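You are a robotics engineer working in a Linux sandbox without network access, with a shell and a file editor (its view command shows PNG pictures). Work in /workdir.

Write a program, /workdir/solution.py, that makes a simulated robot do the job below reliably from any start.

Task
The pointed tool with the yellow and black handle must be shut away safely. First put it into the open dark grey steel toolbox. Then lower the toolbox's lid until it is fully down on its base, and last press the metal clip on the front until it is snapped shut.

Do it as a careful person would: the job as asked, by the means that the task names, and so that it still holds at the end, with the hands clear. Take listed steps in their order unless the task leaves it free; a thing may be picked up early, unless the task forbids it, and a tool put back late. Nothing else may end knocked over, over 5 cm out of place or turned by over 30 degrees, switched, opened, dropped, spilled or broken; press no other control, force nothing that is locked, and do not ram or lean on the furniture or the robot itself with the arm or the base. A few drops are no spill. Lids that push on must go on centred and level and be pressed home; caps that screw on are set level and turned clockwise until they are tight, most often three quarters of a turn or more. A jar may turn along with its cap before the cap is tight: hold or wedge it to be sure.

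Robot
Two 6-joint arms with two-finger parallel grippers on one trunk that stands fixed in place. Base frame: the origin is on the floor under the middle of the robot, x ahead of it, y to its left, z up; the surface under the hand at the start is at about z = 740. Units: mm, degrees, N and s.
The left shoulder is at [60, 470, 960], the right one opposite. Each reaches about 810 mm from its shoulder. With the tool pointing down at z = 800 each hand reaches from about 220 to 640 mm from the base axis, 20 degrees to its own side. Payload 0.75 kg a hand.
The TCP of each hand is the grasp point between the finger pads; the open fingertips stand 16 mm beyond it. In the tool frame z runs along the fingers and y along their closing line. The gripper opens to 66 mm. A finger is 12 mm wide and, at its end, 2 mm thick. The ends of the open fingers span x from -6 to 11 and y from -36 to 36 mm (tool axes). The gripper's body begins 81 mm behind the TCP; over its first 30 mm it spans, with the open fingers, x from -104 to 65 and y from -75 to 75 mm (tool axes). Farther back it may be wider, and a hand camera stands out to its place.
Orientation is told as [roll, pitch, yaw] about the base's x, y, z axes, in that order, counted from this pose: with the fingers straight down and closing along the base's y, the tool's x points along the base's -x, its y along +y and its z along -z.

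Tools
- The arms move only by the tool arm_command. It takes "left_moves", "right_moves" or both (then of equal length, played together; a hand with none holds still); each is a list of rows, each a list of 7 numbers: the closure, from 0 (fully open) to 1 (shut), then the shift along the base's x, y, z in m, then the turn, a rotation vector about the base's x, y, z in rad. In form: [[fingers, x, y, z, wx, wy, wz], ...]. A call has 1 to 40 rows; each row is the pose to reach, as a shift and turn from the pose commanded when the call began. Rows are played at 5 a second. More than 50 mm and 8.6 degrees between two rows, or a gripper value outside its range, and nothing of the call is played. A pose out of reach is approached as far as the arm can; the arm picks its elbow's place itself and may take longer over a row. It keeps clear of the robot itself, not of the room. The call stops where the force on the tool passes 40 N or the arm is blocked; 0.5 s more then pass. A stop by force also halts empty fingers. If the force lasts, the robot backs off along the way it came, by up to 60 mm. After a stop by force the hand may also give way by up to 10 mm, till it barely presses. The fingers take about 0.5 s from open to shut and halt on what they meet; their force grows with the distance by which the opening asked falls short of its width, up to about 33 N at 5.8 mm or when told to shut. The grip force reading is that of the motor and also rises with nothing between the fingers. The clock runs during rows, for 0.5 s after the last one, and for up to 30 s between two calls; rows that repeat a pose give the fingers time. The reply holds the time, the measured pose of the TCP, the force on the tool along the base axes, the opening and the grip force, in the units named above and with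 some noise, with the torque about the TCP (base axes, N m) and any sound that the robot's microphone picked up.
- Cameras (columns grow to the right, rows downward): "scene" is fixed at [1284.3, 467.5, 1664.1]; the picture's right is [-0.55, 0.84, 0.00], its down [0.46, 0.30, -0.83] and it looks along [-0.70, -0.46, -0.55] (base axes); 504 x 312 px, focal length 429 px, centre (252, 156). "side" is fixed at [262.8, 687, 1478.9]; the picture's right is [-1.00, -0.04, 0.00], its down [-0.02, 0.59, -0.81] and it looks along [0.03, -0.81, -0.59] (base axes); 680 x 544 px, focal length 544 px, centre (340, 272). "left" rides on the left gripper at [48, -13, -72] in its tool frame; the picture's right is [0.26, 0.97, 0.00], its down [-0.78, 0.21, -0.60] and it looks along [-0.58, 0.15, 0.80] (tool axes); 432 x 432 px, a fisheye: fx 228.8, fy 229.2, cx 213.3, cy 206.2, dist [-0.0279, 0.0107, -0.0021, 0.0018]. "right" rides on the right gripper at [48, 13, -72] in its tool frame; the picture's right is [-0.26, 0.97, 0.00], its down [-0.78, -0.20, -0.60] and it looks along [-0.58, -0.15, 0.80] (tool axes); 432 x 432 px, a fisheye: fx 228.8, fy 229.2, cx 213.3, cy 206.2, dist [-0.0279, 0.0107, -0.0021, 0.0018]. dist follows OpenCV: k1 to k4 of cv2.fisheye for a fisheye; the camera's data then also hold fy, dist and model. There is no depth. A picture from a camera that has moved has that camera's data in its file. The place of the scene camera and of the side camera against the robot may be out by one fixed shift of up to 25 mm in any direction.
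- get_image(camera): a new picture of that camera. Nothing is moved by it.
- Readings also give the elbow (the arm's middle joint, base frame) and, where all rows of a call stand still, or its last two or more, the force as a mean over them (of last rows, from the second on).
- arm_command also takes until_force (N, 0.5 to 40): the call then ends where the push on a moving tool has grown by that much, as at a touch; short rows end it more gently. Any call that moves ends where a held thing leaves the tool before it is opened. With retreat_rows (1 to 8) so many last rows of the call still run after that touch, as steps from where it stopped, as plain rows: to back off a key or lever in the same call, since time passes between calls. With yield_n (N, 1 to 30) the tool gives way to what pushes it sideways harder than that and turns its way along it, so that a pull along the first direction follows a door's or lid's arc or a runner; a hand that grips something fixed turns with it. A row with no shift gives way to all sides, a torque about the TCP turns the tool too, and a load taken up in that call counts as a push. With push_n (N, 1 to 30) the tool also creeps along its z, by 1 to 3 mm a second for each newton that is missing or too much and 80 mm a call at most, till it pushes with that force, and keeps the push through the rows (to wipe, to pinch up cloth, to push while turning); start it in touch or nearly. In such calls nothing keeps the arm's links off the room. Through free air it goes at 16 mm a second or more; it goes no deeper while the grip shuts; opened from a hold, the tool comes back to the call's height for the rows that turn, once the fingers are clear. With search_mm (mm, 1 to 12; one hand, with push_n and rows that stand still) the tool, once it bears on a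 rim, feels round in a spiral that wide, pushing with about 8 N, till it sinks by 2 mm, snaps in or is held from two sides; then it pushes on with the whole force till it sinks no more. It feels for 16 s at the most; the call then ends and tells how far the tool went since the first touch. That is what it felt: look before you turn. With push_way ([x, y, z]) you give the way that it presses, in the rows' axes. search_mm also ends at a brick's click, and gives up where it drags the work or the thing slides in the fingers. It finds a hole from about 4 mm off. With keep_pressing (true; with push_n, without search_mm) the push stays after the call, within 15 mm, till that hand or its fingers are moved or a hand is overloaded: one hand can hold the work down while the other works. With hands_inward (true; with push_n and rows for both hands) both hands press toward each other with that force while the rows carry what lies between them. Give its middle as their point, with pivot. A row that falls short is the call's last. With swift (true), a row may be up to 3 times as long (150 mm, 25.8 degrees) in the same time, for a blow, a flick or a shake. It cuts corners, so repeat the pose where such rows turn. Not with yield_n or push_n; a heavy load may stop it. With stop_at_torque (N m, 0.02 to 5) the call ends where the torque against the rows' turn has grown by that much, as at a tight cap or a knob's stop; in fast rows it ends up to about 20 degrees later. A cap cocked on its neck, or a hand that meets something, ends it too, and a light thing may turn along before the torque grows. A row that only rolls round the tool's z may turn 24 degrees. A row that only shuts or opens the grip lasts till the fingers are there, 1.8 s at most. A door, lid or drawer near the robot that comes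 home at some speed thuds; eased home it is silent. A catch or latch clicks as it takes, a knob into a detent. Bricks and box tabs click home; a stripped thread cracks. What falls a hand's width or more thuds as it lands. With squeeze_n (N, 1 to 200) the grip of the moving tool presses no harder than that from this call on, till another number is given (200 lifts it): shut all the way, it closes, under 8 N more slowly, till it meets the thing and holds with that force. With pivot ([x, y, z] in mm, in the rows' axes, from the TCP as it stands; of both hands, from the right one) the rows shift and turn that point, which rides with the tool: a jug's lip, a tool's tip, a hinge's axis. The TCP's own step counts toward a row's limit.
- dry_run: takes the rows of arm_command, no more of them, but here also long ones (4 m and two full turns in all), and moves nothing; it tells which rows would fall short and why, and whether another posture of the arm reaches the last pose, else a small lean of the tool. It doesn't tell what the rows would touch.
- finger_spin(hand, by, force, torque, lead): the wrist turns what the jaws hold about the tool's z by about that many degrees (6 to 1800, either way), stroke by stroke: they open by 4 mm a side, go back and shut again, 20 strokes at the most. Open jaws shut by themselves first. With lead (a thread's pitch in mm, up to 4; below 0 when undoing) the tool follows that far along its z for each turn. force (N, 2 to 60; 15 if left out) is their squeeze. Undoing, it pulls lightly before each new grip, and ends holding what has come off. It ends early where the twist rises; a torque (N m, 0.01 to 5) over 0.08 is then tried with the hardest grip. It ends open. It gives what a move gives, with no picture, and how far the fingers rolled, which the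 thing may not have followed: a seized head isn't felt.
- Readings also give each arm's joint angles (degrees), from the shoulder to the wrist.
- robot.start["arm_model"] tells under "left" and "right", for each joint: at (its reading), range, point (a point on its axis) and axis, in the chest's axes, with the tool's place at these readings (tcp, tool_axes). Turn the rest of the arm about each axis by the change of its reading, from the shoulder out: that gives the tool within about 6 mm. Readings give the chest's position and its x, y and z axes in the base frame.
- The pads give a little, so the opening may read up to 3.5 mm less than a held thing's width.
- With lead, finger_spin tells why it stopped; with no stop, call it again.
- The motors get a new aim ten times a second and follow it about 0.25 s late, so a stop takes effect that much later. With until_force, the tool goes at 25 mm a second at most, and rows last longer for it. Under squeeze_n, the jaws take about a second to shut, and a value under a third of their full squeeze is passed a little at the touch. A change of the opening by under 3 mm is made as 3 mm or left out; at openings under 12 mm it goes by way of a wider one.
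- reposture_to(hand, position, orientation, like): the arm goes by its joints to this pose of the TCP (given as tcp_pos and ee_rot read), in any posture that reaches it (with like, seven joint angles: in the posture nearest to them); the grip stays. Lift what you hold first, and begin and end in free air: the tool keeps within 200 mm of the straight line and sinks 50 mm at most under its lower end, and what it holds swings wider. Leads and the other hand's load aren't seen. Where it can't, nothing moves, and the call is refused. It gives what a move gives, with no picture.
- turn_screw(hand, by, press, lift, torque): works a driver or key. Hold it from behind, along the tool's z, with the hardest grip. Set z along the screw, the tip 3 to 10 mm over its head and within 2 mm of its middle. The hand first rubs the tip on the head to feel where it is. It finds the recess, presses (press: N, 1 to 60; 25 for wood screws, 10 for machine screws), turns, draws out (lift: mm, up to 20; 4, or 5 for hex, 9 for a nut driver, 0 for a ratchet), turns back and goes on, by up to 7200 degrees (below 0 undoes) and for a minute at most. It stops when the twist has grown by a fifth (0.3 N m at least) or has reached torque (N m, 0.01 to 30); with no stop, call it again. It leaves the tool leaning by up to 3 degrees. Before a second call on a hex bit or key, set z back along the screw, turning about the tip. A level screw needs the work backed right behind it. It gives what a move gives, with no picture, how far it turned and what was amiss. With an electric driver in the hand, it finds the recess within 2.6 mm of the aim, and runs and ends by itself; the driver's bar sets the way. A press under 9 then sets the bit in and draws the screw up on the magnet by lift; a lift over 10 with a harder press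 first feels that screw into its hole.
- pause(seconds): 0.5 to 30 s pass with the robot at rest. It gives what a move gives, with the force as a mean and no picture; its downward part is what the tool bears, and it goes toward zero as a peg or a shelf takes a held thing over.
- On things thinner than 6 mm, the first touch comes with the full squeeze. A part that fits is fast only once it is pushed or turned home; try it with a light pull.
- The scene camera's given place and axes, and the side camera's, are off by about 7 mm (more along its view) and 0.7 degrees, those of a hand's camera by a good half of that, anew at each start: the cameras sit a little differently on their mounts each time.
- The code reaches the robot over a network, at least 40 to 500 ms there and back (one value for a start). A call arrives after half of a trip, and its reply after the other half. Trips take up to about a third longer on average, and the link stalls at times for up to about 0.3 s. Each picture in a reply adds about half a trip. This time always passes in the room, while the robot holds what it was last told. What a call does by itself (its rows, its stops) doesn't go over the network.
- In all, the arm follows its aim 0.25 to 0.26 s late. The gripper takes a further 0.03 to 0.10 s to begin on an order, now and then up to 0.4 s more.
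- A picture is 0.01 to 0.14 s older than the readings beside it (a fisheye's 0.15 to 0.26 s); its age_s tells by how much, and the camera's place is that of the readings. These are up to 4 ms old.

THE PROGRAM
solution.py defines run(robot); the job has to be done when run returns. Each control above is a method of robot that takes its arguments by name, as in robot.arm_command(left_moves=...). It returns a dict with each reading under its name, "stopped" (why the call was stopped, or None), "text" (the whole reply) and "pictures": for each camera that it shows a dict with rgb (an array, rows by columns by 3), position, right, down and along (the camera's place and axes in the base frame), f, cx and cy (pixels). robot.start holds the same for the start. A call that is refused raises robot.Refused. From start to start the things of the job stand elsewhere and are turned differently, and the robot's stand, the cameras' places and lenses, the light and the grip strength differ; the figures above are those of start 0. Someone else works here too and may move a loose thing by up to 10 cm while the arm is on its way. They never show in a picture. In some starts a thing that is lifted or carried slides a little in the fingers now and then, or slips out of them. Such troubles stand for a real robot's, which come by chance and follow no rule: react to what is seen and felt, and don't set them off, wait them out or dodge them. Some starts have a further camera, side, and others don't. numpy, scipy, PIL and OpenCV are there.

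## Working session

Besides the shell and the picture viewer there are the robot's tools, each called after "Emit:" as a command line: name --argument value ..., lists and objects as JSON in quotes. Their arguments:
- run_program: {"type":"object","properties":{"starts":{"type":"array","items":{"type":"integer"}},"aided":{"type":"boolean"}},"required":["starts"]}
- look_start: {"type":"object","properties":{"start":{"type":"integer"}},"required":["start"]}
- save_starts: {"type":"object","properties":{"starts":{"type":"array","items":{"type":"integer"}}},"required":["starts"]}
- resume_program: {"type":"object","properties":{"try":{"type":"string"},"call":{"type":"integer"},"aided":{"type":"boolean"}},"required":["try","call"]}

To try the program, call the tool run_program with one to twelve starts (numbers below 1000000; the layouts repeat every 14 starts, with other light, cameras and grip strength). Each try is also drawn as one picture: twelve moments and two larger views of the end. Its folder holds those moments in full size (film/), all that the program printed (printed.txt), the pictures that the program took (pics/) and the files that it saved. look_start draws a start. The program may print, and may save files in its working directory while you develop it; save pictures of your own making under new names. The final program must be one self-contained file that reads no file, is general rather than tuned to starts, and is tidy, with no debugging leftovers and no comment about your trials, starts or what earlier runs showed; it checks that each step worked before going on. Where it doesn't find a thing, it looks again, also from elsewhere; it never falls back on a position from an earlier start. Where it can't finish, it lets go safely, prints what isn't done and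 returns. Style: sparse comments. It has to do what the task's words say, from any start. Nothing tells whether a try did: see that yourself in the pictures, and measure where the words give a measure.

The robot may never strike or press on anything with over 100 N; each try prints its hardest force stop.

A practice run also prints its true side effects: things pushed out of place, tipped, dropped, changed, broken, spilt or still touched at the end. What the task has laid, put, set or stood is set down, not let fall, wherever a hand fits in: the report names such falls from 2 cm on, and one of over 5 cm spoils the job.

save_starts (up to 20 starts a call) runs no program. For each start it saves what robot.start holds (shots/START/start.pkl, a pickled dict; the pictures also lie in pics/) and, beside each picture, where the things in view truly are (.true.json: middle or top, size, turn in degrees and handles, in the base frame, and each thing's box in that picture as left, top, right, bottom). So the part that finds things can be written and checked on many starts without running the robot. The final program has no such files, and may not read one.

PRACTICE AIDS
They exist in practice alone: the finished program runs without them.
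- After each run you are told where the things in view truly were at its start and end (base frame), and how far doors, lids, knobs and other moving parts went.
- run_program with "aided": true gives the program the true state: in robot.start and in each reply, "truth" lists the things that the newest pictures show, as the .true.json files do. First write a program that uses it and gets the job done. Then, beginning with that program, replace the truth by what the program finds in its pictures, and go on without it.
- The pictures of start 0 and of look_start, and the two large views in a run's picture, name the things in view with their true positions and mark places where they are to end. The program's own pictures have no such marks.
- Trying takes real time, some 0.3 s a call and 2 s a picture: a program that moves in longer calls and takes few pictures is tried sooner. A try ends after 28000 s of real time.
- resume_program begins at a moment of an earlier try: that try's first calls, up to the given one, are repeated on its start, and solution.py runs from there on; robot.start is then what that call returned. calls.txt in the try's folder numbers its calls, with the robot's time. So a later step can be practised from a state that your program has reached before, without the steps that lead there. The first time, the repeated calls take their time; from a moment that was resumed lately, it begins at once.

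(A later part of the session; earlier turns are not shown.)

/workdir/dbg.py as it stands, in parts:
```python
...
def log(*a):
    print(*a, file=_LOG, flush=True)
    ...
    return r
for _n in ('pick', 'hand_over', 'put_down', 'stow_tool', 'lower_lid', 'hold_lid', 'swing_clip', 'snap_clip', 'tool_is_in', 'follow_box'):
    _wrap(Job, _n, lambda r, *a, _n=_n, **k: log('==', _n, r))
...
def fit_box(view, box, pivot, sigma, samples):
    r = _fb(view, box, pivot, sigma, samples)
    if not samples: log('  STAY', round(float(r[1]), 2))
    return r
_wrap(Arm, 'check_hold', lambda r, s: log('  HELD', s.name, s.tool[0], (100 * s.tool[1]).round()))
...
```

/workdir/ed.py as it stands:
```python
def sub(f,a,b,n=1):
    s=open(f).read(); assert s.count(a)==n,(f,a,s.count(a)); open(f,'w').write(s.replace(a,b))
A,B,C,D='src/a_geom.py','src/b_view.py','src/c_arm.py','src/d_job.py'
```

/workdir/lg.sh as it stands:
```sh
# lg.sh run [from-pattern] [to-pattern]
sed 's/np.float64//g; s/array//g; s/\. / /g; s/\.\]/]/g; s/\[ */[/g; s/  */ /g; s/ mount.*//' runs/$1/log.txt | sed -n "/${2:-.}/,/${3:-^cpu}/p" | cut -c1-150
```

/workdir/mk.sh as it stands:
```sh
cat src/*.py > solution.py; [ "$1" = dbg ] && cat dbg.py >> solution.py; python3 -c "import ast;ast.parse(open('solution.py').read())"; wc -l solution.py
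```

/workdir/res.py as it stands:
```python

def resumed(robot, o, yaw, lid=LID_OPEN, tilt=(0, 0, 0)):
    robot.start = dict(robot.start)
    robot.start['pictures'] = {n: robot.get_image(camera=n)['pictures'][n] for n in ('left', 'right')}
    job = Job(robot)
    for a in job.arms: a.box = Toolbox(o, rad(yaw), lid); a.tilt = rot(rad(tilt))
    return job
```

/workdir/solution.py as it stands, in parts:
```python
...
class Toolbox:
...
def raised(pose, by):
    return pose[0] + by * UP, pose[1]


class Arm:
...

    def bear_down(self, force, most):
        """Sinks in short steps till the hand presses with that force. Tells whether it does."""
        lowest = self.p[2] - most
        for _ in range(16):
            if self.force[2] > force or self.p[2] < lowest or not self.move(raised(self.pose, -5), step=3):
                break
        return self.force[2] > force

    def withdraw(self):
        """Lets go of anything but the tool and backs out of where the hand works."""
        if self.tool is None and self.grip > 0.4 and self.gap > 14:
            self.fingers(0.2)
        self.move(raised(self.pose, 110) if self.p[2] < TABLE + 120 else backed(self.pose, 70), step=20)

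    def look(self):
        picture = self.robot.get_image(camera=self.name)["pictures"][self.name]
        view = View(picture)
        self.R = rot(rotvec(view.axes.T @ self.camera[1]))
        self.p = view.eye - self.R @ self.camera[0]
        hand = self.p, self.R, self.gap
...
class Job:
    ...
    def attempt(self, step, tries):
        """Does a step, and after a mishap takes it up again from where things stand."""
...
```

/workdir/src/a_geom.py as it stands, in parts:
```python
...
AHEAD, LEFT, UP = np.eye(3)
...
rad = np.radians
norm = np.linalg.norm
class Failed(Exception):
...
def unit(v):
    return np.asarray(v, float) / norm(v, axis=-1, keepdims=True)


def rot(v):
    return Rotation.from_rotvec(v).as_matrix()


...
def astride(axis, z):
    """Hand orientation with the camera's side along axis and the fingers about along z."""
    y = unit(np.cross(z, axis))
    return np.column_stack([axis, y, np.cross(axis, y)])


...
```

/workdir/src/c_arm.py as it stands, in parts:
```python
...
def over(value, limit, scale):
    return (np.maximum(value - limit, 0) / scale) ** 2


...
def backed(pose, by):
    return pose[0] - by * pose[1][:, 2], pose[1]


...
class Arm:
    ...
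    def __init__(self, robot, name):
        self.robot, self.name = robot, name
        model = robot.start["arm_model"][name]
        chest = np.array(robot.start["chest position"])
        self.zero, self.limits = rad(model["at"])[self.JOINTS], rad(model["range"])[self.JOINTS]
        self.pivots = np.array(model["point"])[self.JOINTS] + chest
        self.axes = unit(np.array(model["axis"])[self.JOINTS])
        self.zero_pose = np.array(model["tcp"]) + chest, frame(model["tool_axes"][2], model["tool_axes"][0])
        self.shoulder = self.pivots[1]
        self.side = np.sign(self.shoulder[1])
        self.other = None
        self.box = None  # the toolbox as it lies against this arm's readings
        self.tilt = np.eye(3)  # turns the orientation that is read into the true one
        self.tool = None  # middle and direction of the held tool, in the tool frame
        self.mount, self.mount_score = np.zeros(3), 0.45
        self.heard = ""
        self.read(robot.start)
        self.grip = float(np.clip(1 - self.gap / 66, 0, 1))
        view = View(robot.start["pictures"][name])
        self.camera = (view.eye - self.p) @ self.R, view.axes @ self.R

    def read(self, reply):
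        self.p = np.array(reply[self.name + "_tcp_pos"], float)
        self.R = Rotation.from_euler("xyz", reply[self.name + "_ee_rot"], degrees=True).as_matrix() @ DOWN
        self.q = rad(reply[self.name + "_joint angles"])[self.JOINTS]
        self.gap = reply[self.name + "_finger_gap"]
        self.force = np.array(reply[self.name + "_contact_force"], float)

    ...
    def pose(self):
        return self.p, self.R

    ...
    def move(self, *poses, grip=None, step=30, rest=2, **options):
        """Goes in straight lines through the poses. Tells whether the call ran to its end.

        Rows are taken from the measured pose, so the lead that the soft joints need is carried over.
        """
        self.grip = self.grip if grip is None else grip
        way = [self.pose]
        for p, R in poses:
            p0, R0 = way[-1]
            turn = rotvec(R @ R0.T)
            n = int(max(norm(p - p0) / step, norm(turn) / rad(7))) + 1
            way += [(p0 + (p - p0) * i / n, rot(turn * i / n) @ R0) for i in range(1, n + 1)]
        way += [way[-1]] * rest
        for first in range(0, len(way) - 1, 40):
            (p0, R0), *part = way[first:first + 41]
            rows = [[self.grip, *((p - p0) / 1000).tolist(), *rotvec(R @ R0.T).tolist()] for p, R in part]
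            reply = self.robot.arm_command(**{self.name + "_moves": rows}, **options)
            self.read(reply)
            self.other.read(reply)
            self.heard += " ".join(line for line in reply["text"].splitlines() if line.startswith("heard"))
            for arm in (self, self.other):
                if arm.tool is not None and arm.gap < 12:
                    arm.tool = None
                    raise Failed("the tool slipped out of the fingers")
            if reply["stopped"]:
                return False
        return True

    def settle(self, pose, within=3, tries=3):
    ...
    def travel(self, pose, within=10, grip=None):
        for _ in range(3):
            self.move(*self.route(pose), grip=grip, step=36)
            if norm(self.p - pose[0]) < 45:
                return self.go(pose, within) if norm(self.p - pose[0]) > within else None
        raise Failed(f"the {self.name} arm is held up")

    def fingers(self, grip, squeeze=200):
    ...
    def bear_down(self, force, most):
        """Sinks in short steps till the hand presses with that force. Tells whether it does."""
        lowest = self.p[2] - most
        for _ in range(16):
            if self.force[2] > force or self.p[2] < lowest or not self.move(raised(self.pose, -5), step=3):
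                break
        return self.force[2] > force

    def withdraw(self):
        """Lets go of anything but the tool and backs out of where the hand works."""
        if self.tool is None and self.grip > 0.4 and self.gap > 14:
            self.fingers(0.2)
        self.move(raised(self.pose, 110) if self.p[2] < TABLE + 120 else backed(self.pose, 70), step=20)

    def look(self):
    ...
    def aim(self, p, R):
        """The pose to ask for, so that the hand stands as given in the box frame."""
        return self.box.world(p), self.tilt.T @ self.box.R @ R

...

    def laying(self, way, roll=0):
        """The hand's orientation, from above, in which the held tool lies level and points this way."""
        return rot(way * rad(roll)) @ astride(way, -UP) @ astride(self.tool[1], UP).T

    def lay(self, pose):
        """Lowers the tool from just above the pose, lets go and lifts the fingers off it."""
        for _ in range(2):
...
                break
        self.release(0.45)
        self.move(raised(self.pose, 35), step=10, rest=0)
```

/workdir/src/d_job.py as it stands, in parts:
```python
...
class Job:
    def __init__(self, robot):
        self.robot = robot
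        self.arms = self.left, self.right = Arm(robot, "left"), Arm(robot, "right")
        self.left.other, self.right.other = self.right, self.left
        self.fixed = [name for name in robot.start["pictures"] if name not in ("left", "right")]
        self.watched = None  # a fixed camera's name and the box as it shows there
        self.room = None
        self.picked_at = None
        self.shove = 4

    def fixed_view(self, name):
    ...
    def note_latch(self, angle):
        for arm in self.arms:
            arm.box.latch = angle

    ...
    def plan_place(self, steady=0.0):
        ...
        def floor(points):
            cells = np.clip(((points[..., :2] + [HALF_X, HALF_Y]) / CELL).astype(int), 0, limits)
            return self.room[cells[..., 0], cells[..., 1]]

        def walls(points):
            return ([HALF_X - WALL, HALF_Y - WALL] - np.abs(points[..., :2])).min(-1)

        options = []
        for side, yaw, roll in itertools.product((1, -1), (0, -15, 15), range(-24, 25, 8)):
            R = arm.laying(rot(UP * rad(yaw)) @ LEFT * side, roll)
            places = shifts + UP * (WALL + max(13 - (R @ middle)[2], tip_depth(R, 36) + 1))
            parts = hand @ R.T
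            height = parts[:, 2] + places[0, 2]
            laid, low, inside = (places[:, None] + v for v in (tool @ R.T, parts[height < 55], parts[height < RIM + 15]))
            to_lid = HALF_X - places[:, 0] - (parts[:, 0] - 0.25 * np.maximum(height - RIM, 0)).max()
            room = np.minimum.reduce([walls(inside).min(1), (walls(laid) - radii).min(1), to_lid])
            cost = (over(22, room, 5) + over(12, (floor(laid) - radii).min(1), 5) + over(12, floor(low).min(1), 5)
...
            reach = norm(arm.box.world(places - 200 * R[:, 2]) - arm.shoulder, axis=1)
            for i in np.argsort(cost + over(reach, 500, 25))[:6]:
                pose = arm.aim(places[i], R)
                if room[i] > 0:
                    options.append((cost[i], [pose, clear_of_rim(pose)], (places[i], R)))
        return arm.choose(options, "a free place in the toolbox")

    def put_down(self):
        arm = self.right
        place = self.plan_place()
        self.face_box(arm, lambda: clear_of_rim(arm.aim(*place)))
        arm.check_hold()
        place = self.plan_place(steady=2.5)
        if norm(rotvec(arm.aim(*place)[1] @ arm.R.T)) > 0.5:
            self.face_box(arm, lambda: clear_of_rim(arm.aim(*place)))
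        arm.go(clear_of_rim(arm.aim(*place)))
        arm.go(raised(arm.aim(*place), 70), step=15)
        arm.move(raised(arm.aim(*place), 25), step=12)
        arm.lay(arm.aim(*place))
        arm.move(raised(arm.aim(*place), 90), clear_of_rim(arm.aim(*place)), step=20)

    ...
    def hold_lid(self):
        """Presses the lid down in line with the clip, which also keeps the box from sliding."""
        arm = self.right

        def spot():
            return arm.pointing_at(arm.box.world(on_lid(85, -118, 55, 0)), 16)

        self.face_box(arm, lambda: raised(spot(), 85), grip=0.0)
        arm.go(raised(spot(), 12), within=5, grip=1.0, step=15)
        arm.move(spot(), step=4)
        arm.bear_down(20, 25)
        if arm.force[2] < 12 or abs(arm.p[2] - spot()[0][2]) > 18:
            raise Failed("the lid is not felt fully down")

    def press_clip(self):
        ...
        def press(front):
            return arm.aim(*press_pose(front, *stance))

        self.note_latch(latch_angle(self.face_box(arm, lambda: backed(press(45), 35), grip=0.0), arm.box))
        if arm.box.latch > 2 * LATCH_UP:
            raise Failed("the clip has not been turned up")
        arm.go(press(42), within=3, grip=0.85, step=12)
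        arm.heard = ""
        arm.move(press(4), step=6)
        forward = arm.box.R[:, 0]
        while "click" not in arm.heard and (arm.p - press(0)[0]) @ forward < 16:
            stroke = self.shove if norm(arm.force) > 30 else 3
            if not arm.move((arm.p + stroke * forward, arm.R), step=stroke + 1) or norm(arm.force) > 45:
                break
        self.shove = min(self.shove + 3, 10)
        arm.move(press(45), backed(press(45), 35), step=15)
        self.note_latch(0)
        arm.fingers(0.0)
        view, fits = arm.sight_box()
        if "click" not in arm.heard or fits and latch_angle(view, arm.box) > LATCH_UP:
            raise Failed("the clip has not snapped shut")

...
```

View /workdir/v/a.png

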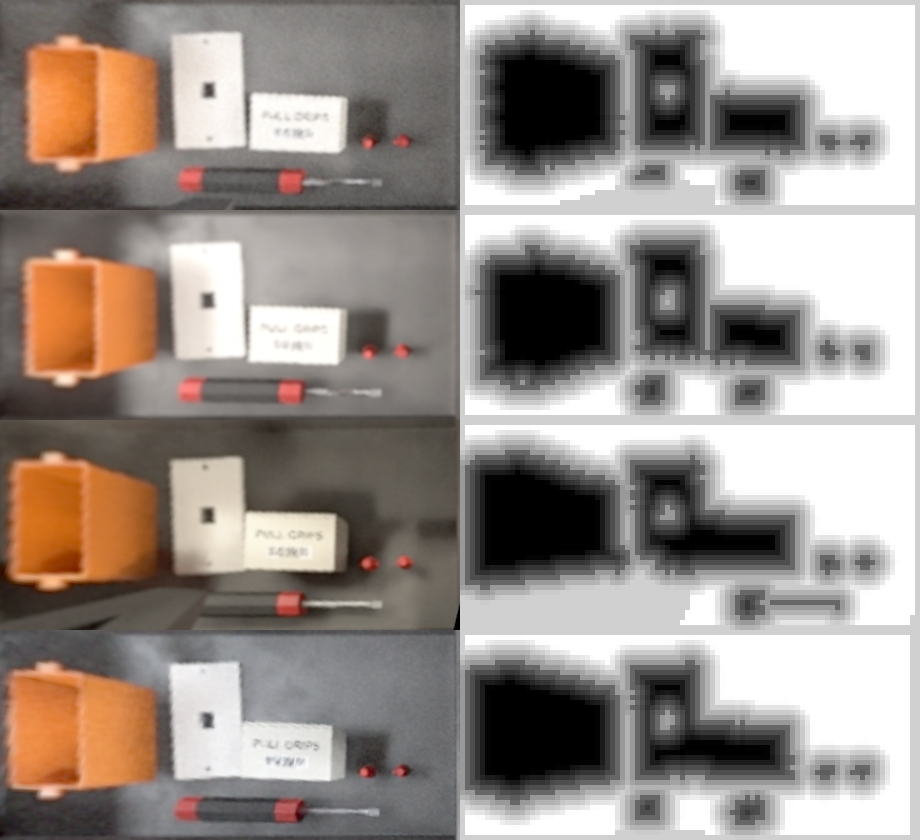

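```bash
cd /workdir && python3 - <<'E'
from ed import *
sub(C,'''    def withdraw(self):
''','''    def lean(self, force):
        """Adds to the level push of a hand in touch; the arm gives far more around its shoulder than outward."""
        outward = (self.p - self.shoulder) * [1, 1, 0]
        gives = np.array([0.5 * unit(outward), np.cross(UP, outward) / 340])
        lead = gives.T @ gives @ force
        self.wound = self.wound + lead
        return self.move((self.p + lead, self.R), step=140, swift=True)

    def withdraw(self):
''')
sub(C,'''        """Lets go of anything but the tool and backs out of where the hand works."""
''','''        """Lets go of anything but the tool and backs out of where the hand works."""
        if self.wound.any():
            self.move((self.p - self.wound, self.R))
            self.wound = np.zeros(3)
''')
sub(C,'''            if reply["stopped"]:
                return False
''','''            if reply["stopped"]:
                self.wound = self.other.wound = np.zeros(3)
                return False
''')
sub(C,'''        self.heard = ""
        self.read''','''        self.wound = np.zeros(3)  # how far the command lies beyond a hand that leans on something
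        self.heard = ""
        self.read''')
sub(C,'''    def laying(self, way, roll=0):
        """The hand's orientation, from above, in which the held tool lies level and points this way."""
        return rot(way * rad(roll)) @ astride(way, -UP) @ astride(self.tool[1], UP).T
''','''    def laying(self, way, roll=0, pitch=0):
        """The hand's orientation, from above, in which the held tool points this level way."""
        return rot(way * rad(roll)) @ astride(way, -UP) @ rot(LEFT * rad(pitch)) @ astride(self.tool[1], UP).T
''')
sub(C,'''        for _ in range(2):
            if not self.move(pose, step=5) or self.p[2] < pose[0][2] + 5 or self.force[2] > 11:
                break
''','''        for _ in range(3):
            if self.force[2] > 11 or self.p[2] < pose[0][2] + 5 or not self.move(pose, step=5):
                break
        if self.p[2] > pose[0][2] + 18:
            raise Failed("something is in the way of the tool")
''')
sub(D,'''        for side, yaw, roll in itertools.product((1, -1), (0, -15, 15), range(-24, 25, 8)):
            R = arm.laying(rot(UP * rad(yaw)) @ LEFT * side, roll)
''','''        slant = np.degrees(axis[2] * np.sign(axis[0]))
        for side, yaw, roll, pitch in itertools.product((1, -1), (0, -15, 15), range(-24, 25, 8), {0, round(slant / 8) * -8}):
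            R = arm.laying(rot(UP * rad(yaw)) @ LEFT * side, roll, pitch)
''')
sub(D,'''            cost = (over(22, room, 5) + over(12, (floor(laid) - radii).min(1), 5) + over(12, floor(low).min(1), 5)
                    + (roll / 18) ** 2 + (yaw / 25) ** 2 + steady * (1 - now[:, 0] @ R[:, 0]))
''','''            cost = (over(22, room, 5) + over(12, (floor(laid) - radii).min(1), 8) + over(14, floor(low).min(1), 4)
                    + (roll / 18) ** 2 + (yaw / 25) ** 2 + (pitch / 12) ** 2 + steady * (1 - now[:, 0] @ R[:, 0])
                    + sum(over(30, norm(places - place, axis=1), 8) for place in self.tried))
''')
sub(D,'''        arm.lay(arm.aim(*place))
''','''        self.tried.append(place[0])
        arm.lay(arm.aim(*place))
''')
sub(D,'''        self.shove = 4
''','''        self.tried = []
        self.shove = 24
''')
sub(D,'''        """Presses the lid down in line with the clip, which also keeps the box from sliding."""''','''        """Presses the lid down and draws it toward the front, so that the box stands against the push on the clip."""''')
sub(D,'''        arm.bear_down(20, 25)
''','''        if arm.bear_down(22, 25):
            arm.lean(-15 * arm.box.R[:, 0])
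''')
s=open(D).read()
i=s.index("        arm.move(press(4), step=6)"); j=s.index("        self.note_latch(0)")
s=s[:i]+'''        arm.move(press(14), step=6)
        friction = arm.force
        for _ in range(25):
            ahead, aside, _ = (friction - arm.force) @ arm.box.R
            front = (press(0)[0] - arm.p) @ arm.box.R[:, 0]
            if "click" in arm.heard or front < -16:
                break
            more = arm.box.R @ [self.shove if norm(arm.force) > 33 else 5, -0.5 * aside, 0]
            if not (arm.lean(more) if ahead > 4 else arm.move(press(front - 3))):
                break
        self.shove = min(self.shove + 8, 40)
        arm.withdraw()
        arm.move(backed(press(45), 35), step=15)
'''+s[j:]
open(D,'w').write(s)
E
sed -i 's/for tool in (.*/for tool in (([-15,0,8.5],[-97,0,25]),([-15,0,6],[-100,0,0]),([-20,0,3],[-97,0,-25]),([-20,0,7],[97,0,25])):/' t21.py; python3 t21.py | head -8
```

```text
012_start2 ([-15, 0, 8.5], [-97, 0, 25]) -> [  50.  -130.    29.8] [ 39.  25. -88.] [ 10. -97. -23.] cost 23.8 4.1s
012_start2 ([-15, 0, 6], [-100, 0, 0]) -> [  30.  -140.    25.9] [ 28.   0. -96.] [   0. -100.    0.] cost 3.5 2.1s
012_start2 ([-20, 0, 3], [-97, 0, -25]) -> [  25.  -150.    26.8] [ 27. -25. -93.] [ -7. -97.  24.] cost 6.1 4.2s
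012_start2 ([-20, 0, 7], [97, 0, 25]) -> [  45. -120.   28.] [ 39.  13. -91.] [ 27. -96.  -2.] cost 11.8 4.0s
012_start3 ([-15, 0, 8.5], [-97, 0, 25]) -> [ -45.  -120.    29.8] [-39.  25. -88.] [-10. -97. -23.] cost 22.0 3.9s
012_start3 ([-15, 0, 6], [-100, 0, 0]) -> [  30.  -140.    25.9] [ 28.   0. -96.] [   0. -100.    0.] cost 3.1 1.9s
012_start3 ([-20, 0, 3], [-97, 0, -25]) -> [  25.  -150.    26.8] [ 27. -25. -93.] [ -7. -97.  24.] cost 5.9 4.2s
012_start3 ([-20, 0, 7], [97, 0, 25]) -> [  45. -120.   28.] [ 39.  13. -91.] [ 27. -96.  -2.] cost 9.8 3.7s
```

```bash
cd /workdir && python3 - <<'E'
from ed import *
sub(D,'''        slant = np.degrees(axis[2] * np.sign(axis[0]))
        for side, yaw, roll, pitch in itertools.product((1, -1), (0, -15, 15), range(-24, 25, 8), {0, round(slant / 8) * -8}):
''','''        pitches = {0, -7 * round(np.degrees(axis[2]) / 7)}
        for side, yaw, roll, pitch in itertools.product((1, -1), (0, -15, 15), range(-24, 25, 8), pitches):
''')
E
python3 t21.py | head -8; sed -n '/def press_clip/,/def snap_clip/p' src/d_job.py
```

```text
012_start2 ([-15, 0, 8.5], [-97, 0, 25]) -> [  30. -140.   26.] [ 28.   1. -96.] [   0. -100.   -1.] cost 3.9 3.5s
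012_start2 ([-15, 0, 6], [-100, 0, 0]) -> [  30.  -140.    25.9] [ 28.   0. -96.] [   0. -100.    0.] cost 3.5 1.7s
012_start2 ([-20, 0, 3], [-97, 0, -25]) -> [  30.  -140.    25.9] [ 28.  -1. -96.] [  -0. -100.    1.] cost 4.8 3.7s
012_start2 ([-20, 0, 7], [97, 0, 25]) -> [  15.  -130.    24.2] [   0.   -1. -100.] [   0. -100.    1.] cost 10.0 3.5s
012_start3 ([-15, 0, 8.5], [-97, 0, 25]) -> [  30. -140.   26.] [ 28.   1. -96.] [   0. -100.   -1.] cost 3.9 3.4s
012_start3 ([-15, 0, 6], [-100, 0, 0]) -> [  30.  -140.    25.9] [ 28.   0. -96.] [   0. -100.    0.] cost 3.1 1.6s
012_start3 ([-20, 0, 3], [-97, 0, -25]) -> [  30.  -140.    25.9] [ 28.  -1. -96.] [  -0. -100.    1.] cost 4.4 3.5s
012_start3 ([-20, 0, 7], [97, 0, 25]) -> [  45.  -120.    27.8] [ 39.  10. -91.] [ 26. -97.   1.] cost 8.6 3.6s
    def press_clip(self):
        arm = self.left
        solids = [PLATFORM, *arm.other.solids()]
        options = []
        for stance in itertools.product((45, 52, 60), (15, 0, -15, -30, -45)):
            poses = [arm.aim(*press_pose(front, *stance)) for front in (0, 45)]
            room = min(clearance(skin(10) @ R.T + p, solids) for p, R in poses)
            options.append((((stance[0] - 45) / 10) ** 2 + (stance[1] / 22) ** 2 + over(30, room, 6), poses, stance))
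        stance = arm.choose(options, "the clip")

        def press(front):
            return arm.aim(*press_pose(front, *stance))

        self.note_latch(latch_angle(self.face_box(arm, lambda: backed(press(45), 35), grip=0.0), arm.box))
        if arm.box.latch > 2 * LATCH_UP:
            raise Failed("the clip has not been turned up")
        arm.go(press(42), within=3, grip=0.85, step=12)
        arm.heard = ""
        arm.move(press(14), step=6)
        friction = arm.force
        for _ in range(25):
            ahead, aside, _ = (friction - arm.force) @ arm.box.R
            front = (press(0)[0] - arm.p) @ arm.box.R[:, 0]
            if "click" in arm.heard or front < -16:
                break
            more = arm.box.R @ [self.shove if norm(arm.force) > 33 else 5, -0.5 * aside, 0]
            if not (arm.lean(more) if ahead > 4 else arm.move(press(front - 3))):
                break
        self.shove = min(self.shove + 8, 40)
        arm.withdraw()
        arm.move(backed(press(45), 35), step=15)
        self.note_latch(0)
        arm.fingers(0.0)
        view, fits = arm.sight_box()
        if "click" not in arm.heard or fits and latch_angle(view, arm.box) > LATCH_UP:
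            raise Failed("the clip has not snapped shut")

    def snap_clip(self):
```

```bash
cd /workdir && python3 - <<'E'
from ed import *
sub('dbg.py',"'snap_clip', 'tool_is_in', 'follow_box')","'snap_clip', 'tool_is_in')")
sub('dbg.py',"    if not samples: log('  STAY', round(float(r[1]), 2))\n","")
E
cat > sm.sh <<'E'
# sm.sh runprefix : stops, failures, sounds
for d in runs/$1_start*; do echo "-- $d"; grep "STOP\|FAILED\|HEARD\|Error" $d/log.txt | sed 's/stopped in row//; s/the force on the tool passed its limit at//; s/(the readings.*//; s/; the comm.*//' | cut -c1-100 | tr '\n' ';' | sed 's/  */ /g'; echo; done
E
sh mk.sh dbg
```

```text
1378 solution.py
```

Emit:
run_program --starts '[18,7,5,6]'

```text
start 18: the program ran to its end; ended at 384 s after 156 calls; force stops 2, the hardest at 40 N; side effects: none; picture: runs/014_start18/film.png
truly, at the start (base frame, mm): punch-down tool middle [408.0, 221.0, 752.0], turned 153.0 degrees; steel toolbox middle [457.0, -105.0, 807.0], turned -97.0 degrees; steel toolbox lid middle [615.0, -124.0, 970.0], turned to 105.0 degrees (shut 0.0, open 105.0); toolbox latch middle [296.0, -152.0, 809.0], turned to 70.0 degrees (shut 0.0, open 70.0); screwdriver middle [377.0, -153.0, 756.0], turned -98.0 degrees; pull grip box middle [432.0, -178.0, 764.0], turned -99.0 degrees; wire nut middle [405.0, -240.0, 755.0], turned -96.0 degrees; wire nut middle [402.0, -274.0, 755.0], turned -90.0 degrees; outlet box middle [469.0, -3.0, 778.0], turned -97.0 degrees; cable tie roll middle [465.0, 70.0, 753.0], turned -98.0 degrees; wall plate middle [474.0, -87.0, 747.0], turned -94.0 degrees
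truly, at the end (base frame, mm): punch-down tool middle [510.0, -213.0, 756.0], turned 82.0 degrees; steel toolbox middle [471.0, -114.0, 807.0], turned -93.0 degrees; steel toolbox lid middle [471.0, -114.0, 904.0], turned to -0.0 degrees (shut 0.0, open 105.0); toolbox latch middle [352.0, -173.0, 846.0], turned to 0.0 degrees (shut 0.0, open 70.0); wire nut middle [427.0, -286.0, 755.0], turned -87.0 degrees; wire nut middle [428.0, -252.0, 755.0], turned -92.0 degrees; pull grip box middle [451.0, -189.0, 764.0], turned -95.0 degrees; keystone jack middle [566.0, -420.0, 755.0], turned -98.0 degrees; keystone jack middle [567.0, -451.0, 755.0], turned -107.0 degrees; white test lead middle [551.0, 374.0, 743.0]; white lead second plug middle [532.0, 523.0, 746.0], turned 0.0 degrees; screwdriver middle [395.0, -167.0, 756.0], turned -94.0 degrees; keystone jack middle [571.0, -487.0, 755.0], turned -114.0 degrees; white lead first plug middle [572.0, 498.0, 746.0], turned 0.0 degrees; keystone jack middle [618.0, -422.0, 755.0], turned -108.0 degrees; keystone jack middle [616.0, -454.0, 755.0], turned -97.0 degrees
truly, parts that move: steel toolbox lid turns from 0 (shut) to 105 (open) degrees: 105 at the start, -0 to 105 on the way, -0 at the end; toolbox latch turns from 0 (shut) to 70 (open) degrees: 70 at the start, 0 to 70 on the way, 0 at the end; white lead first plug latch tab turns from 0 (shut) to 7 (open) degrees: -0 at the start, -0 to -0 on the way, -0 at the end; insert press handle slides from 0 (shut) to 62 (open) mm: -0 at the start, -0 to -0 on the way, -0 at the end; cell tester test button slides from 0 (shut) to 3 (open) mm: -0 at the start, -0 to -0 on the way, -0 at the end

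start 7: the program ran to its end; ended at 268 s after 118 calls; force stops 1, the hardest at 40 N; side effects: none; picture: runs/014_start7/film.png
truly, at the start (base frame, mm): punch-down tool middle [435.0, 249.0, 752.0], turned 117.0 degrees; steel toolbox middle [533.0, -90.0, 807.0], turned -125.0 degrees; steel toolbox lid middle [663.0, -181.0, 970.0], turned to 105.0 degrees (shut 0.0, open 105.0); toolbox latch middle [369.0, -55.0, 809.0], turned to 70.0 degrees (shut 0.0, open 70.0); wire nut middle [404.0, -212.0, 755.0], turned -119.0 degrees; wire nut middle [423.0, -184.0, 755.0], turned -124.0 degrees; pull grip box middle [476.0, -142.0, 764.0], turned -127.0 degrees; screwdriver middle [440.0, -94.0, 756.0], turned -126.0 degrees
truly, at the end (base frame, mm): steel toolbox middle [534.0, -91.0, 807.0], turned -125.0 degrees; steel toolbox lid middle [534.0, -91.0, 904.0], turned to -0.0 degrees (shut 0.0, open 105.0); toolbox latch middle [402.0, -76.0, 846.0], turned to 0.0 degrees (shut 0.0, open 70.0); white test lead middle [601.0, 374.0, 743.0]; keystone jack middle [617.0, -451.0, 755.0], turned -107.0 degrees
truly, parts that move: steel toolbox lid turns from 0 (shut) to 105 (open) degrees: 105 at the start, -0 to 105 on the way, -0 at the end; toolbox latch turns from 0 (shut) to 70 (open) degrees: 70 at the start, -0 to 70 on the way, 0 at the end; white lead first plug latch tab turns from 0 (shut) to 7 (open) degrees: -0 at the start, -0 to -0 on the way, -0 at the end; insert press power switch turns from -24 (shut) to 24 (open) degrees: -24 at the start, -24 to -24 on the way, -24 at the end; insert press handle slides from 0 (shut) to 62 (open) mm: -0 at the start, -0 to -0 on the way, -0 at the end; cell tester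 test button slides from 0 (shut) to 3 (open) mm: -0 at the start, -0 to -0 on the way, -0 at the end

start 5: the program ran to its end; ended at 307 s after 121 calls; force stops 0; side effects: none; picture: runs/014_start5/film.png
truly, at the start (base frame, mm): punch-down tool middle [460.0, 194.0, 752.0], turned -7.0 degrees; steel toolbox middle [483.0, -90.0, 807.0], turned -125.0 degrees; steel toolbox lid middle [613.0, -181.0, 970.0], turned to 105.0 degrees (shut 0.0, open 105.0); toolbox latch middle [319.0, -55.0, 809.0], turned to 70.0 degrees (shut 0.0, open 70.0); wire nut middle [354.0, -212.0, 755.0], turned -119.0 degrees; wire nut middle [373.0, -184.0, 755.0], turned -124.0 degrees; pull grip box middle [426.0, -142.0, 764.0], turned -127.0 degrees; screwdriver middle [390.0, -94.0, 756.0], turned -126.0 degrees; wall plate middle [506.0, -82.0, 747.0], turned -123.0 degrees
truly, at the end (base frame, mm): steel toolbox middle [481.0, -89.0, 807.0], turned -125.0 degrees; steel toolbox lid middle [481.0, -89.0, 904.0], turned to -0.0 degrees (shut 0.0, open 105.0); toolbox latch middle [349.0, -75.0, 846.0], turned to 0.0 degrees (shut 0.0, open 70.0); keystone jack middle [566.0, -420.0, 755.0], turned -98.0 degrees; keystone jack middle [567.0, -451.0, 755.0], turned -107.0 degrees; white test lead middle [551.0, 374.0, 743.0]; keystone jack middle [571.0, -487.0, 755.0], turned -114.0 degrees; white lead second plug middle [532.0, 523.0, 746.0], turned 0.0 degrees; white lead first plug middle [572.0, 498.0, 746.0], turned 0.0 degrees; keystone jack middle [618.0, -422.0, 755.0], turned -108.0 degrees; keystone jack middle [616.0, -454.0, 755.0], turned -97.0 degrees; jacks bin middle [615.0, -460.0, 762.0], turned -90.0 degrees;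 keystone jack middle [620.0, -491.0, 755.0], turned -65.0 degrees
truly, parts that move: steel toolbox lid turns from 0 (shut) to 105 (open) degrees: 105 at the start, -0 to 105 on the way, -0 at the end; toolbox latch turns from 0 (shut) to 70 (open) degrees: 70 at the start, -0 to 70 on the way, 0 at the end; insert press power switch turns from -24 (shut) to 24 (open) degrees: -24 at the start, -24 to -24 on the way, -24 at the end; insert press handle slides from 0 (shut) to 62 (open) mm: -0 at the start, -0 to -0 on the way, -0 at the end; cell tester test button slides from 0 (shut) to 3 (open) mm: -0 at the start, -0 to -0 on the way, -0 at the end

start 6: the program ran to its end; ended at 268 s after 113 calls; force stops 0; side effects: none; picture: runs/014_start6/film.png
truly, at the start (base frame, mm): punch-down tool middle [379.0, 269.0, 752.0], turned 167.0 degrees; steel toolbox middle [483.0, -40.0, 807.0], turned -125.0 degrees; steel toolbox lid middle [613.0, -131.0, 970.0], turned to 105.0 degrees (shut 0.0, open 105.0); toolbox latch middle [319.0, -5.0, 809.0], turned to 70.0 degrees (shut 0.0, open 70.0); wire nut middle [354.0, -162.0, 755.0], turned -119.0 degrees; wire nut middle [373.0, -134.0, 755.0], turned -124.0 degrees; pull grip box middle [426.0, -92.0, 764.0], turned -127.0 degrees; screwdriver middle [390.0, -44.0, 756.0], turned -126.0 degrees; outlet box middle [542.0, 44.0, 778.0], turned -125.0 degrees
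truly, at the end (base frame, mm): steel toolbox middle [477.0, -38.0, 807.0], turned -126.0 degrees; steel toolbox lid middle [477.0, -38.0, 904.0], turned to -0.0 degrees (shut 0.0, open 105.0); toolbox latch middle [345.0, -21.0, 846.0], turned to 0.0 degrees (shut 0.0, open 70.0); white test lead middle [551.0, 424.0, 743.0]; keystone jack middle [566.0, -370.0, 755.0], turned -98.0 degrees; keystone jack middle [567.0, -401.0, 755.0], turned -107.0 degrees; keystone jack middle [571.0, -437.0, 755.0], turned -114.0 degrees; white lead second plug middle [532.0, 573.0, 746.0], turned 0.0 degrees; white lead first plug middle [572.0, 548.0, 746.0], turned 0.0 degrees; keystone jack middle [616.0, -404.0, 755.0], turned -97.0 degrees; jacks bin middle [615.0, -410.0, 762.0], turned -90.0 degrees; keystone jack middle [618.0, -372.0, 755.0], turned -108.0 degrees; keystone jack middle [620.0, -441.0, 755.0], turned -65.0 degrees; green test lead middle [621.0, 424.0, 743.0]
truly, parts that move: steel toolbox lid turns from 0 (shut) to 105 (open) degrees: 105 at the start, -0 to 105 on the way, -0 at the end; toolbox latch turns from 0 (shut) to 70 (open) degrees: 70 at the start, -0 to 70 on the way, 0 at the end; insert press handle slides from 0 (shut) to 62 (open) mm: -0 at the start, -0 to -0 on the way, -0 at the end; cell tester test button slides from 0 (shut) to 3 (open) mm: -0 at the start, -0 to -0 on the way, -0 at the end
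```

```bash
cd /workdir; sh sm.sh 014; sh lg.sh 014_start18 "== swing_clip" | grep -v "SEARCH" | cut -c1-90 | sed 's/ st[0-9].*//' | head -70; for s in 7 5 6; do sh lg.sh 014_start$s "== hold_lid" "== snap" | grep " l t" | sed 's/ st[0-9].*//' | tail -11 | head -8; echo; done
```

```text
-- runs/014_start18
 STOP 116 3 (left hand): 40 N ;!!!! FAILED ('the clip has not snapped shut',); STOP 148 3 (left hand): 40 N ; HEARD 148 heard: click;
-- runs/014_start5
 STOP 91 22 (left hand): the held thing left the tool; HEARD 111 heard: click;
-- runs/014_start6
 STOP 84 22 (left hand): the held thing left the tool; HEARD 103 heard: click;
-- runs/014_start7
 STOP 88 21 (left hand): the held thing left the tool; STOP 110 3 (left hand): 40 N ; HEARD 110 heard: click;
== swing_clip None
 89 r t244 p[467 -227 1041] err[-1 4 8] gap66 F[-18 -11 -10] oF[1 1 -0]
 BOX 91 right [466 -107 750] yaw -6.6 tilt [2.1 -5.6 -5.1] [(0, 0.48)]
 92 r t251 p[471 -229 953] err[2 -1 -15] gap0 F[16 11 1] oF[2 0 -0]
 93 r t253 p[470 -227 968] err[0 1 -0] gap0 F[8 5 -4] oF[1 -0 0]
 94 r t255 p[468 -228 959] err[-1 -0 3] gap0 F[14 11 3] oF[1 -0 0]
 95 r t256 p[468 -229 956] err[-0 -0 2] gap0 F[12 9 2] oF[1 -1 0]
 96 r t258 p[468 -228 954] err[0 1 3] gap0 F[10 9 3] oF[1 0 0]
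 97 r t260 p[468 -228 952] err[0 0 2] gap0 F[9 7 4] oF[1 0 -0]
 98 r t262 p[468 -229 950] err[-0 -0 4] gap0 F[11 7 9] oF[0 -1 0]
 99 r t263 p[468 -228 950] err[0 0 5] gap0 F[8 5 12] oF[1 0 -0]
 100 r t265 p[469 -228 950] err[0 0 5] gap0 F[5 5 16] oF[0 -0 -0]
 101 r t267 p[469 -228 950] err[0 0 5] gap0 F[5 2 20] oF[-0 -0 -0]
 102 r t268 p[470 -228 950] err[1 1 5] gap0 F[3 1 24] oF[1 -0 0]
 103 r t270 p[470 -226 950] err[12 -10 0] gap0 F[11 -3 21] oF[1 -1 0]
== hold_lid None
 104 l t275 p[265 -119 910] err[1 4 -3] gap66 F[-5 16 2] oF[8 -4 20]
 BOX 106 left [449 -106 741] yaw -6.6 tilt [0.4 1.2 -1.9] [(0, 0.59)]
 LATCH 16.0
 107 l t282 p[271 -141 889] err[-0 3 -2] gap10 F[-5 17 4] oF[8 -6 19]
 108 l t284 p[271 -146 891] err[1 -2 0] gap10 F[-6 19 2] oF[7 -6 19]
 109 l t286 p[296 -147 888] err[-3 -1 -2] gap10 F[-7 18 2] oF[6 -7 19]
 110 l t288 p[299 -148 890] err[1 -1 -1] gap10 F[-9 20 1] oF[6 -6 19]
 111 l t289 p[301 -148 891] err[-1 -1 0] gap10 F[-3 4 4] oF[5 -6 18]
 112 l t291 p[306 -147 890] err[1 1 -1] gap10 F[-9 20 1] oF[5 -7 18]
 113 l t292 p[306 -147 890] err[-2 1 -0] gap10 F[-9 14 3] oF[6 -7 17]
 114 l t294 p[306 -148 890] err[-3 -0 -0] gap10 F[-13 26 3] oF[5 -6 17]
 115 l t295 p[308 -150 890] err[-21 -13 -1] gap10 F[-14 -3 11] oF[4 -6 17]
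 STOP 116 stopped in row 3 (left hand): the force on the tool passed its limit at 40 N (th
 116 l t297 p[306 -150 889] err[-1 3 -0] gap10 F[-2 1 1] oF[-6 -3 -3]
 117 l t299 p[278 -114 926] err[3 -2 -12] gap10 F[9 -19 -5] oF[-5 -3 -1]
 118 l t301 p[251 -125 932] err[-1 -0 17] gap10 F[3 -6 0] oF[-3 -2 -1]
 119 l t304 p[250 -124 931] err[0 0 0] gap66 F[-2 2 -1] oF[-2 -2 -1]
 BOX 120 left [449 -108 742] yaw -6.6 tilt [0.3 0.6 -2.1] [(0, 0.57)]
!!!! FAILED ('the clip has not snapped shut',)
 121 l t307 p[219 -85 967] err[2 -0 -12] gap66 F[6 -17 -5] oF[-2 -1 -2]
 122 r t309 p[455 -231 1006] err[2 1 -12] gap0 F[1 0 -10] oF[4 -16 -5]
 123 r t314 p[468 -228 1059] err[-1 0 18] gap66 F[2 3 7] oF[3 -12 -4]
 124 r t315 p[469 -227 1041] err[-0 1 -1] gap66 F[2 1 7] oF[3 -12 -3]
 BOX 126 right [465 -106 748] yaw -6.6 tilt [3.1 -5.2 -5.2] [(0, 0.52)]
 127 r t323 p[469 -229 970] err[-0 -2 3] gap0 F[2 2 6] oF[2 -9 -4]
 128 r t325 p[471 -227 955] err[2 -0 -0] gap0 F[3 2 7] oF[3 -8 -3]
 129 r t327 p[471 -227 950] err[-0 -0 0] gap0 F[3 2 7] oF[3 -7 -3]
 130 r t328 p[472 -227 951] err[1 0 5] gap0 F[7 5 16] oF[1 -8 -4]
 131 r t330 p[472 -226 951] err[0 0 5] gap0 F[6 3 18] oF[1 -7 -4]
 132 r t332 p[472 -227 951] err[-0 -0 5] gap0 F[3 2 23] oF[1 -7 -3]
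 133 r t333 p[470 -223 951] err[11 -9 0] gap0 F[10 -4 19] oF[2 -6 -2]
== hold_lid None
 134 l t338 p[250 -126 932] err[-2 0 16] gap66 F[-1 -1 6] oF[8 -4 17]
 135 l t340 p[251 -126 913] err[-1 0 -3] gap66 F[-6 18 0] oF[6 -6 18]
 BOX 137 left [449 -107 741] yaw -6.6 tilt [0.5 1.3 -2.1] [(0, 0.61)]
 LATCH 2.0
 138 l t347 p[270 -142 890] err[-0 3 -0] gap10 F[-7 17 2] oF[6 -6 16]
 139 l t349 p[299 -148 888] err[1 -0 -3] gap10 F[-8 17 3] oF[5 -5 16]
 140 l t350 p[302 -149 889] err[0 -1 -2] gap10 F[-4 8 3] oF[5 -5 18]
 141 l t352 p[304 -151 893] err[-0 -2 2] gap10 F[-6 16 4] oF[6 -6 16]
 142 l t354 p[306 -150 892] err[-2 -2 2] gap10 F[-5 10 2] oF[5 -6 16]
 143 l t355 p[306 -150 892] err[-3 -1 1] gap10 F[-1 -6 6] oF[6 -6 16]
 144 l t356 p[306 -149 890] err[-3 -1 -0] gap10 F[-10 20 2] oF[5 -6 16]
 145 l t358 p[306 -150 890] err[-2 -1 -0] gap9 F[-15 22 3] oF[5 -6 15]
 146 l t360 p[308 -150 890] err[-18 -10 -0] gap10 F[-17 3 10] oF[5 -6 16]
 147 l t361 p[308 -150 890] err[-4 0 -0] gap9 F[-25 20 10] oF[5 -6 16]
 STOP 148 stopped in row 3 (left hand): the force on the tool passed its limit at 40 N (th
 HEARD 148 heard: click
 148 l t362 p[324 -157 881] err[-83 -55 -9] gap10 F[9 -16 -4] oF[1 2 2]
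 149 l t364 p[294 -119 927] err[-1 -2 -4] gap10 F[9 -18 -4] oF[1 1 0]
 150 l t367 p[248 -125 920] err[-3 0 6] gap10 F[6 -16 -3] oF[1 1 -1]
 151 l t369 p[247 -123 920] err[0 0 0] gap66 F[1 -2 -4] oF[0 1 0]
 BOX 152 left [465 -131 741] yaw -6.6 tilt [0.7 0.6 -5.3] [(0, 0.61)]
 LATCH 0.0
 103 l t241 p[348 -44 890] err[-0 0 0] gap10 F[-15 9 1] oF[10 0 19]
 104 l t242 p[370 -61 890] err[0 -1 -0] gap10 F[-17 9 2] oF[9 -1 18]
 105 l t244 p[373 -63 891] err[0 -1 1] gap10 F[-18 9 1] oF[9 -0 19]
 106 l t245 p[376 -63 889] err[-0 1 -1] gap10 F[-15 8 0] oF[10 -0 18]
 107 l t246 p[377 -64 889] err[-2 0 -1] gap10 F[-22 12 3] oF[8 -1 18]
 108 l t247 p[377 -64 889] err[-5 -9 0] gap10 F[-22 6 4] oF[8 -1 17]
 109 l t248 p[378 -65 889] err[-1 -1 -0] gap10 F[-33 11 5] oF[8 -1 18]
 110 l t249 p[383 -65 890] err[-15 -27 1] gap10 F[3 -1 -1] oF[1 4 2]

 103 l t268 p[278 -22 911] err[2 1 1] gap66 F[-11 12 2] oF[8 -4 20]
 106 l t276 p[303 -45 890] err[-3 -1 -1] gap10 F[-15 10 3] oF[8 -6 19]
 107 l t277 p[306 -46 890] err[-1 -0 -1] gap10 F[-14 10 4] oF[8 -5 20]
 108 l t280 p[329 -62 891] err[0 -0 0] gap10 F[-16 10 3] oF[8 -5 19]
 109 l t281 p[331 -64 890] err[-1 -1 -0] gap10 F[-19 13 3] oF[8 -4 18]
 110 l t282 p[331 -64 890] err[-2 -1 -0] gap10 F[-23 13 4] oF[7 -5 18]
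 111 l t284 p[335 -64 890] err[-3 -8 0] gap10 F[-18 3 6] oF[8 -5 17]
 112 l t285 p[335 -64 890] err[6 10 0] gap10 F[-13 11 4] oF[6 -5 19]

 96 l t235 p[267 28 922] err[-2 0 11] gap66 F[-9 10 2] oF[10 1 21]
 97 l t236 p[268 26 913] err[0 -1 2] gap66 F[-9 9 3] oF[9 1 20]
 100 l t243 p[299 13 890] err[-1 2 -1] gap10 F[-11 8 4] oF[9 0 20]
 101 l t245 p[322 -6 891] err[1 -1 -0] gap10 F[-4 3 4] oF[9 0 20]
 102 l t246 p[324 -6 890] err[-1 1 -1] gap10 F[-12 7 3] oF[9 -1 19]
 103 l t248 p[331 -5 890] err[-0 -4 0] gap10 F[-8 1 4] oF[8 -0 18]
 104 l t249 p[326 -6 890] err[2 5 0] gap10 F[-11 10 2] oF[9 -1 20]
 105 l t250 p[281 8 925] err[3 -2 -15] gap10 F[13 -11 -5] oF[9 -1 20]
```

```bash
cd /workdir && python3 - <<'E'
from ed import *
s=open(C).read()
i=s.index("    def bear_down("); j=s.index("    def withdraw(")
s=s[:i]+'''    def bear_down(self, force, most):
        """Sinks in short steps till the hand presses with that force. Tells whether it does."""
        lowest = self.p[2] - most
        for _ in range(16):
            step = min(6, 1.5 + (force - self.force[2]) / 2)
            if self.force[2] > force or self.p[2] < lowest or not self.move(raised(self.pose, -step), step=4):
                break
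        return self.force[2] > force

    def lean(self, place, force):
        """Pushes level at a place, by asking for as much more as the arm gives: little outward, much sideways."""
        outward = (self.p - self.shoulder) * [1, 1, 0]
        gives = np.array([0.5 * unit(outward), np.cross(UP, outward) / 340])
        goal = place + gives.T @ gives @ force
        through = self.move((goal - self.wound, self.R), step=140, swift=True)
        self.wound = (goal - self.p) * through
        return through

'''+s[j:]
open(C,'w').write(s)
sub(D,'''        if arm.bear_down(22, 25):
            arm.lean(-15 * arm.box.R[:, 0])
''','''        if arm.bear_down(25, 25) and arm.lean(arm.p, -17 * arm.box.R[:, 0]):
            arm.bear_down(26, 5)
''')
s=open(D).read()
i=s.index("        friction = arm.force"); j=s.index("        arm.withdraw()\n        arm.move(backed(press(45)")
s=s[:i]+'''        forward, forces = arm.box.R[:, 0], [3, 10, self.shove]
        for _ in range(15):
            front = (press(0)[0] - arm.p) @ forward
            if not forces or front < -16 or not arm.lean(press(front)[0], forces[0] * forward) or "click" in arm.heard:
                break
            if (arm.p - press(front)[0]) @ forward < 1 or len(forces) == 1:
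                forces.pop(0)
        self.shove = min(self.shove + 8, 52)
'''+s[j:]
open(D,'w').write(s)
sub(D,"self.shove = 24","self.shove = 36")
E
cat > x.py <<'E'
def _run(robot):
    job = resumed(robot, [466,-107,750], -6.6, 0, [2.1,-5.6,-5.1]); job.fixed = []
    job.left.box = Toolbox([449,-106,741], rad(-6.6), 0); job.left.tilt = rot(rad([0.4,1.2,-1.9])); job.note_latch(12)
    job.attempt(job.snap_clip, 4); job.withdraw()
E
sh mk.sh dbg; cat res.py x.py >> solution.py
```

```text
1378 solution.py
```

Emit:
resume_program --try "014_start18" --call 88

```text
start 18: the program ran to its end; ended at 294 s after 29 calls; force stops 0; side effects: none; picture: runs/015_start18/film.png
truly, at the start (base frame, mm): punch-down tool middle [408.0, 221.0, 752.0], turned 153.0 degrees; steel toolbox middle [457.0, -105.0, 807.0], turned -97.0 degrees; steel toolbox lid middle [615.0, -124.0, 970.0], turned to 105.0 degrees (shut 0.0, open 105.0); toolbox latch middle [296.0, -152.0, 809.0], turned to 70.0 degrees (shut 0.0, open 70.0); screwdriver middle [377.0, -153.0, 756.0], turned -98.0 degrees; pull grip box middle [432.0, -178.0, 764.0], turned -99.0 degrees; wire nut middle [405.0, -240.0, 755.0], turned -96.0 degrees; wire nut middle [402.0, -274.0, 755.0], turned -90.0 degrees; outlet box middle [469.0, -3.0, 778.0], turned -97.0 degrees; cable tie roll middle [465.0, 70.0, 753.0], turned -98.0 degrees; wall plate middle [474.0, -87.0, 747.0], turned -94.0 degrees
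truly, at the end (base frame, mm): punch-down tool middle [490.0, -206.0, 756.0], turned 79.0 degrees; steel toolbox middle [457.0, -105.0, 807.0], turned -97.0 degrees; steel toolbox lid middle [457.0, -105.0, 904.0], turned to -0.0 degrees (shut 0.0, open 105.0); toolbox latch middle [335.0, -157.0, 846.0], turned to 0.0 degrees (shut 0.0, open 70.0); pull grip box middle [433.0, -178.0, 764.0], turned -99.0 degrees; wire nut middle [405.0, -240.0, 755.0], turned -95.0 degrees; wire nut middle [402.0, -274.0, 755.0], turned -90.0 degrees; screwdriver middle [378.0, -153.0, 756.0], turned -98.0 degrees; wall plate middle [474.0, -87.0, 747.0], turned -94.0 degrees; outlet box middle [470.0, -4.0, 778.0], turned -97.0 degrees; keystone jack middle [566.0, -420.0, 755.0], turned -98.0 degrees; keystone jack middle [567.0, -451.0, 755.0], turned -107.0 degrees; keystone jack middle [618.0, -422.0, 755.0], turned -108.0 degrees; keystone jack middle [616.0, -454.0, 755.0], turned -97.0 degrees; cable tie roll middle [465.0, 69.0, 753.0], turned -98.0 degrees; jacks bin middle [615.0, -460.0, 762.0], turned -90.0 degrees
truly, parts that move: steel toolbox lid turns from 0 (shut) to 105 (open) degrees: 105 at the start, -0 to 105 on the way, -0 at the end; toolbox latch turns from 0 (shut) to 70 (open) degrees: 70 at the start, -0 to 70 on the way, 0 at the end; insert press handle slides from 0 (shut) to 62 (open) mm: -0 at the start, -0 to -0 on the way, -0 at the end; cell tester test button slides from 0 (shut) to 3 (open) mm: -0 at the start, -0 to -0 on the way, -0 at the end
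```

```bash
cd /workdir && sh lg.sh 015_start18 | sed 's/ st[0-9].*//'
```

```text
 3 r t245 p[468 -225 1049] err[-2 2 8] gap66 F[-15 -9 -5] oF[0 0 -0]
 BOX 4 right [466 -106 749] yaw -6.6 tilt [2.9 -5.2 -5.1] [(0, 0.51)]
 5 r t249 p[472 -226 970] err[2 1 3] gap0 F[3 3 6] oF[1 -0 -0]
 6 r t251 p[470 -226 957] err[0 1 1] gap0 F[4 1 6] oF[1 -0 -0]
 7 r t253 p[469 -226 951] err[-0 -0 -0] gap0 F[3 2 6] oF[1 -0 0]
 8 r t254 p[470 -226 950] err[1 1 6] gap0 F[6 3 18] oF[0 0 0]
 9 r t256 p[471 -225 950] err[1 1 5] gap0 F[4 3 21] oF[1 0 1]
 10 r t258 p[471 -225 950] err[-0 -0 4] gap0 F[3 2 22] oF[1 -0 -0]
 11 r t259 p[472 -225 950] err[0 0 3] gap0 F[2 1 25] oF[1 0 -0]
 12 r t261 p[472 -225 950] err[0 0 2] gap0 F[3 1 28] oF[1 -0 -0]
 13 r t262 p[471 -223 951] err[14 -12 0] gap0 F[13 -3 25] oF[1 0 -1]
 14 r t264 p[471 -222 951] err[0 0 2] gap0 F[12 -4 28] oF[1 -1 -1]
== hold_lid None
 15 l t268 p[250 -118 908] err[-1 6 -6] gap66 F[-6 15 4] oF[10 -5 25]
 BOX 16 left [448 -106 740] yaw -6.6 tilt [0.7 1.8 -1.5] [(0, 0.59)]
 LATCH 10.0
 17 l t272 p[269 -144 889] err[-0 -0 -1] gap10 F[-7 17 4] oF[10 -6 24]
 18 l t274 p[295 -150 890] err[-2 -3 1] gap10 F[-8 18 3] oF[9 -6 24]
 19 l t276 p[306 -147 889] err[1 -3 -0] gap10 F[0 -7 3] oF[9 -6 24]
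 20 l t277 p[306 -149 888] err[-10 -2 -0] gap10 F[-18 27 3] oF[8 -7 22]
 HEARD 21 heard: click
 21 l t279 p[311 -149 889] err[-18 -10 0] gap9 F[-23 21 9] oF[8 -7 20]
 22 l t281 p[310 -150 888] err[26 13 0] gap10 F[-8 20 4] oF[5 -7 23]
 23 l t283 p[283 -112 915] err[6 -0 -21] gap10 F[8 -19 -4] oF[7 -7 22]
 24 l t285 p[250 -122 920] err[-0 2 6] gap10 F[5 -10 -4] oF[6 -7 22]
 25 l t287 p[250 -122 920] err[0 0 0] gap66 F[2 -8 -4] oF[7 -7 22]
 BOX 26 left [451 -107 741] yaw -6.6 tilt [0.6 0.9 -1.8] [(0, 0.63)]
 LATCH 0.0
== snap_clip None
 27 l t290 p[218 -87 967] err[3 -3 -1] gap66 F[5 -17 -4] oF[6 -6 22]
 28 r t292 p[470 -221 951] err[-14 13 -0] gap0 F[-16 -12 17] oF[5 -16 -4]
 29 r t294 p[454 -231 978] err[-2 -2 -40] gap0 F[-1 -0 -9] oF[4 -14 -4]
cpu 2.5809255770000004
```

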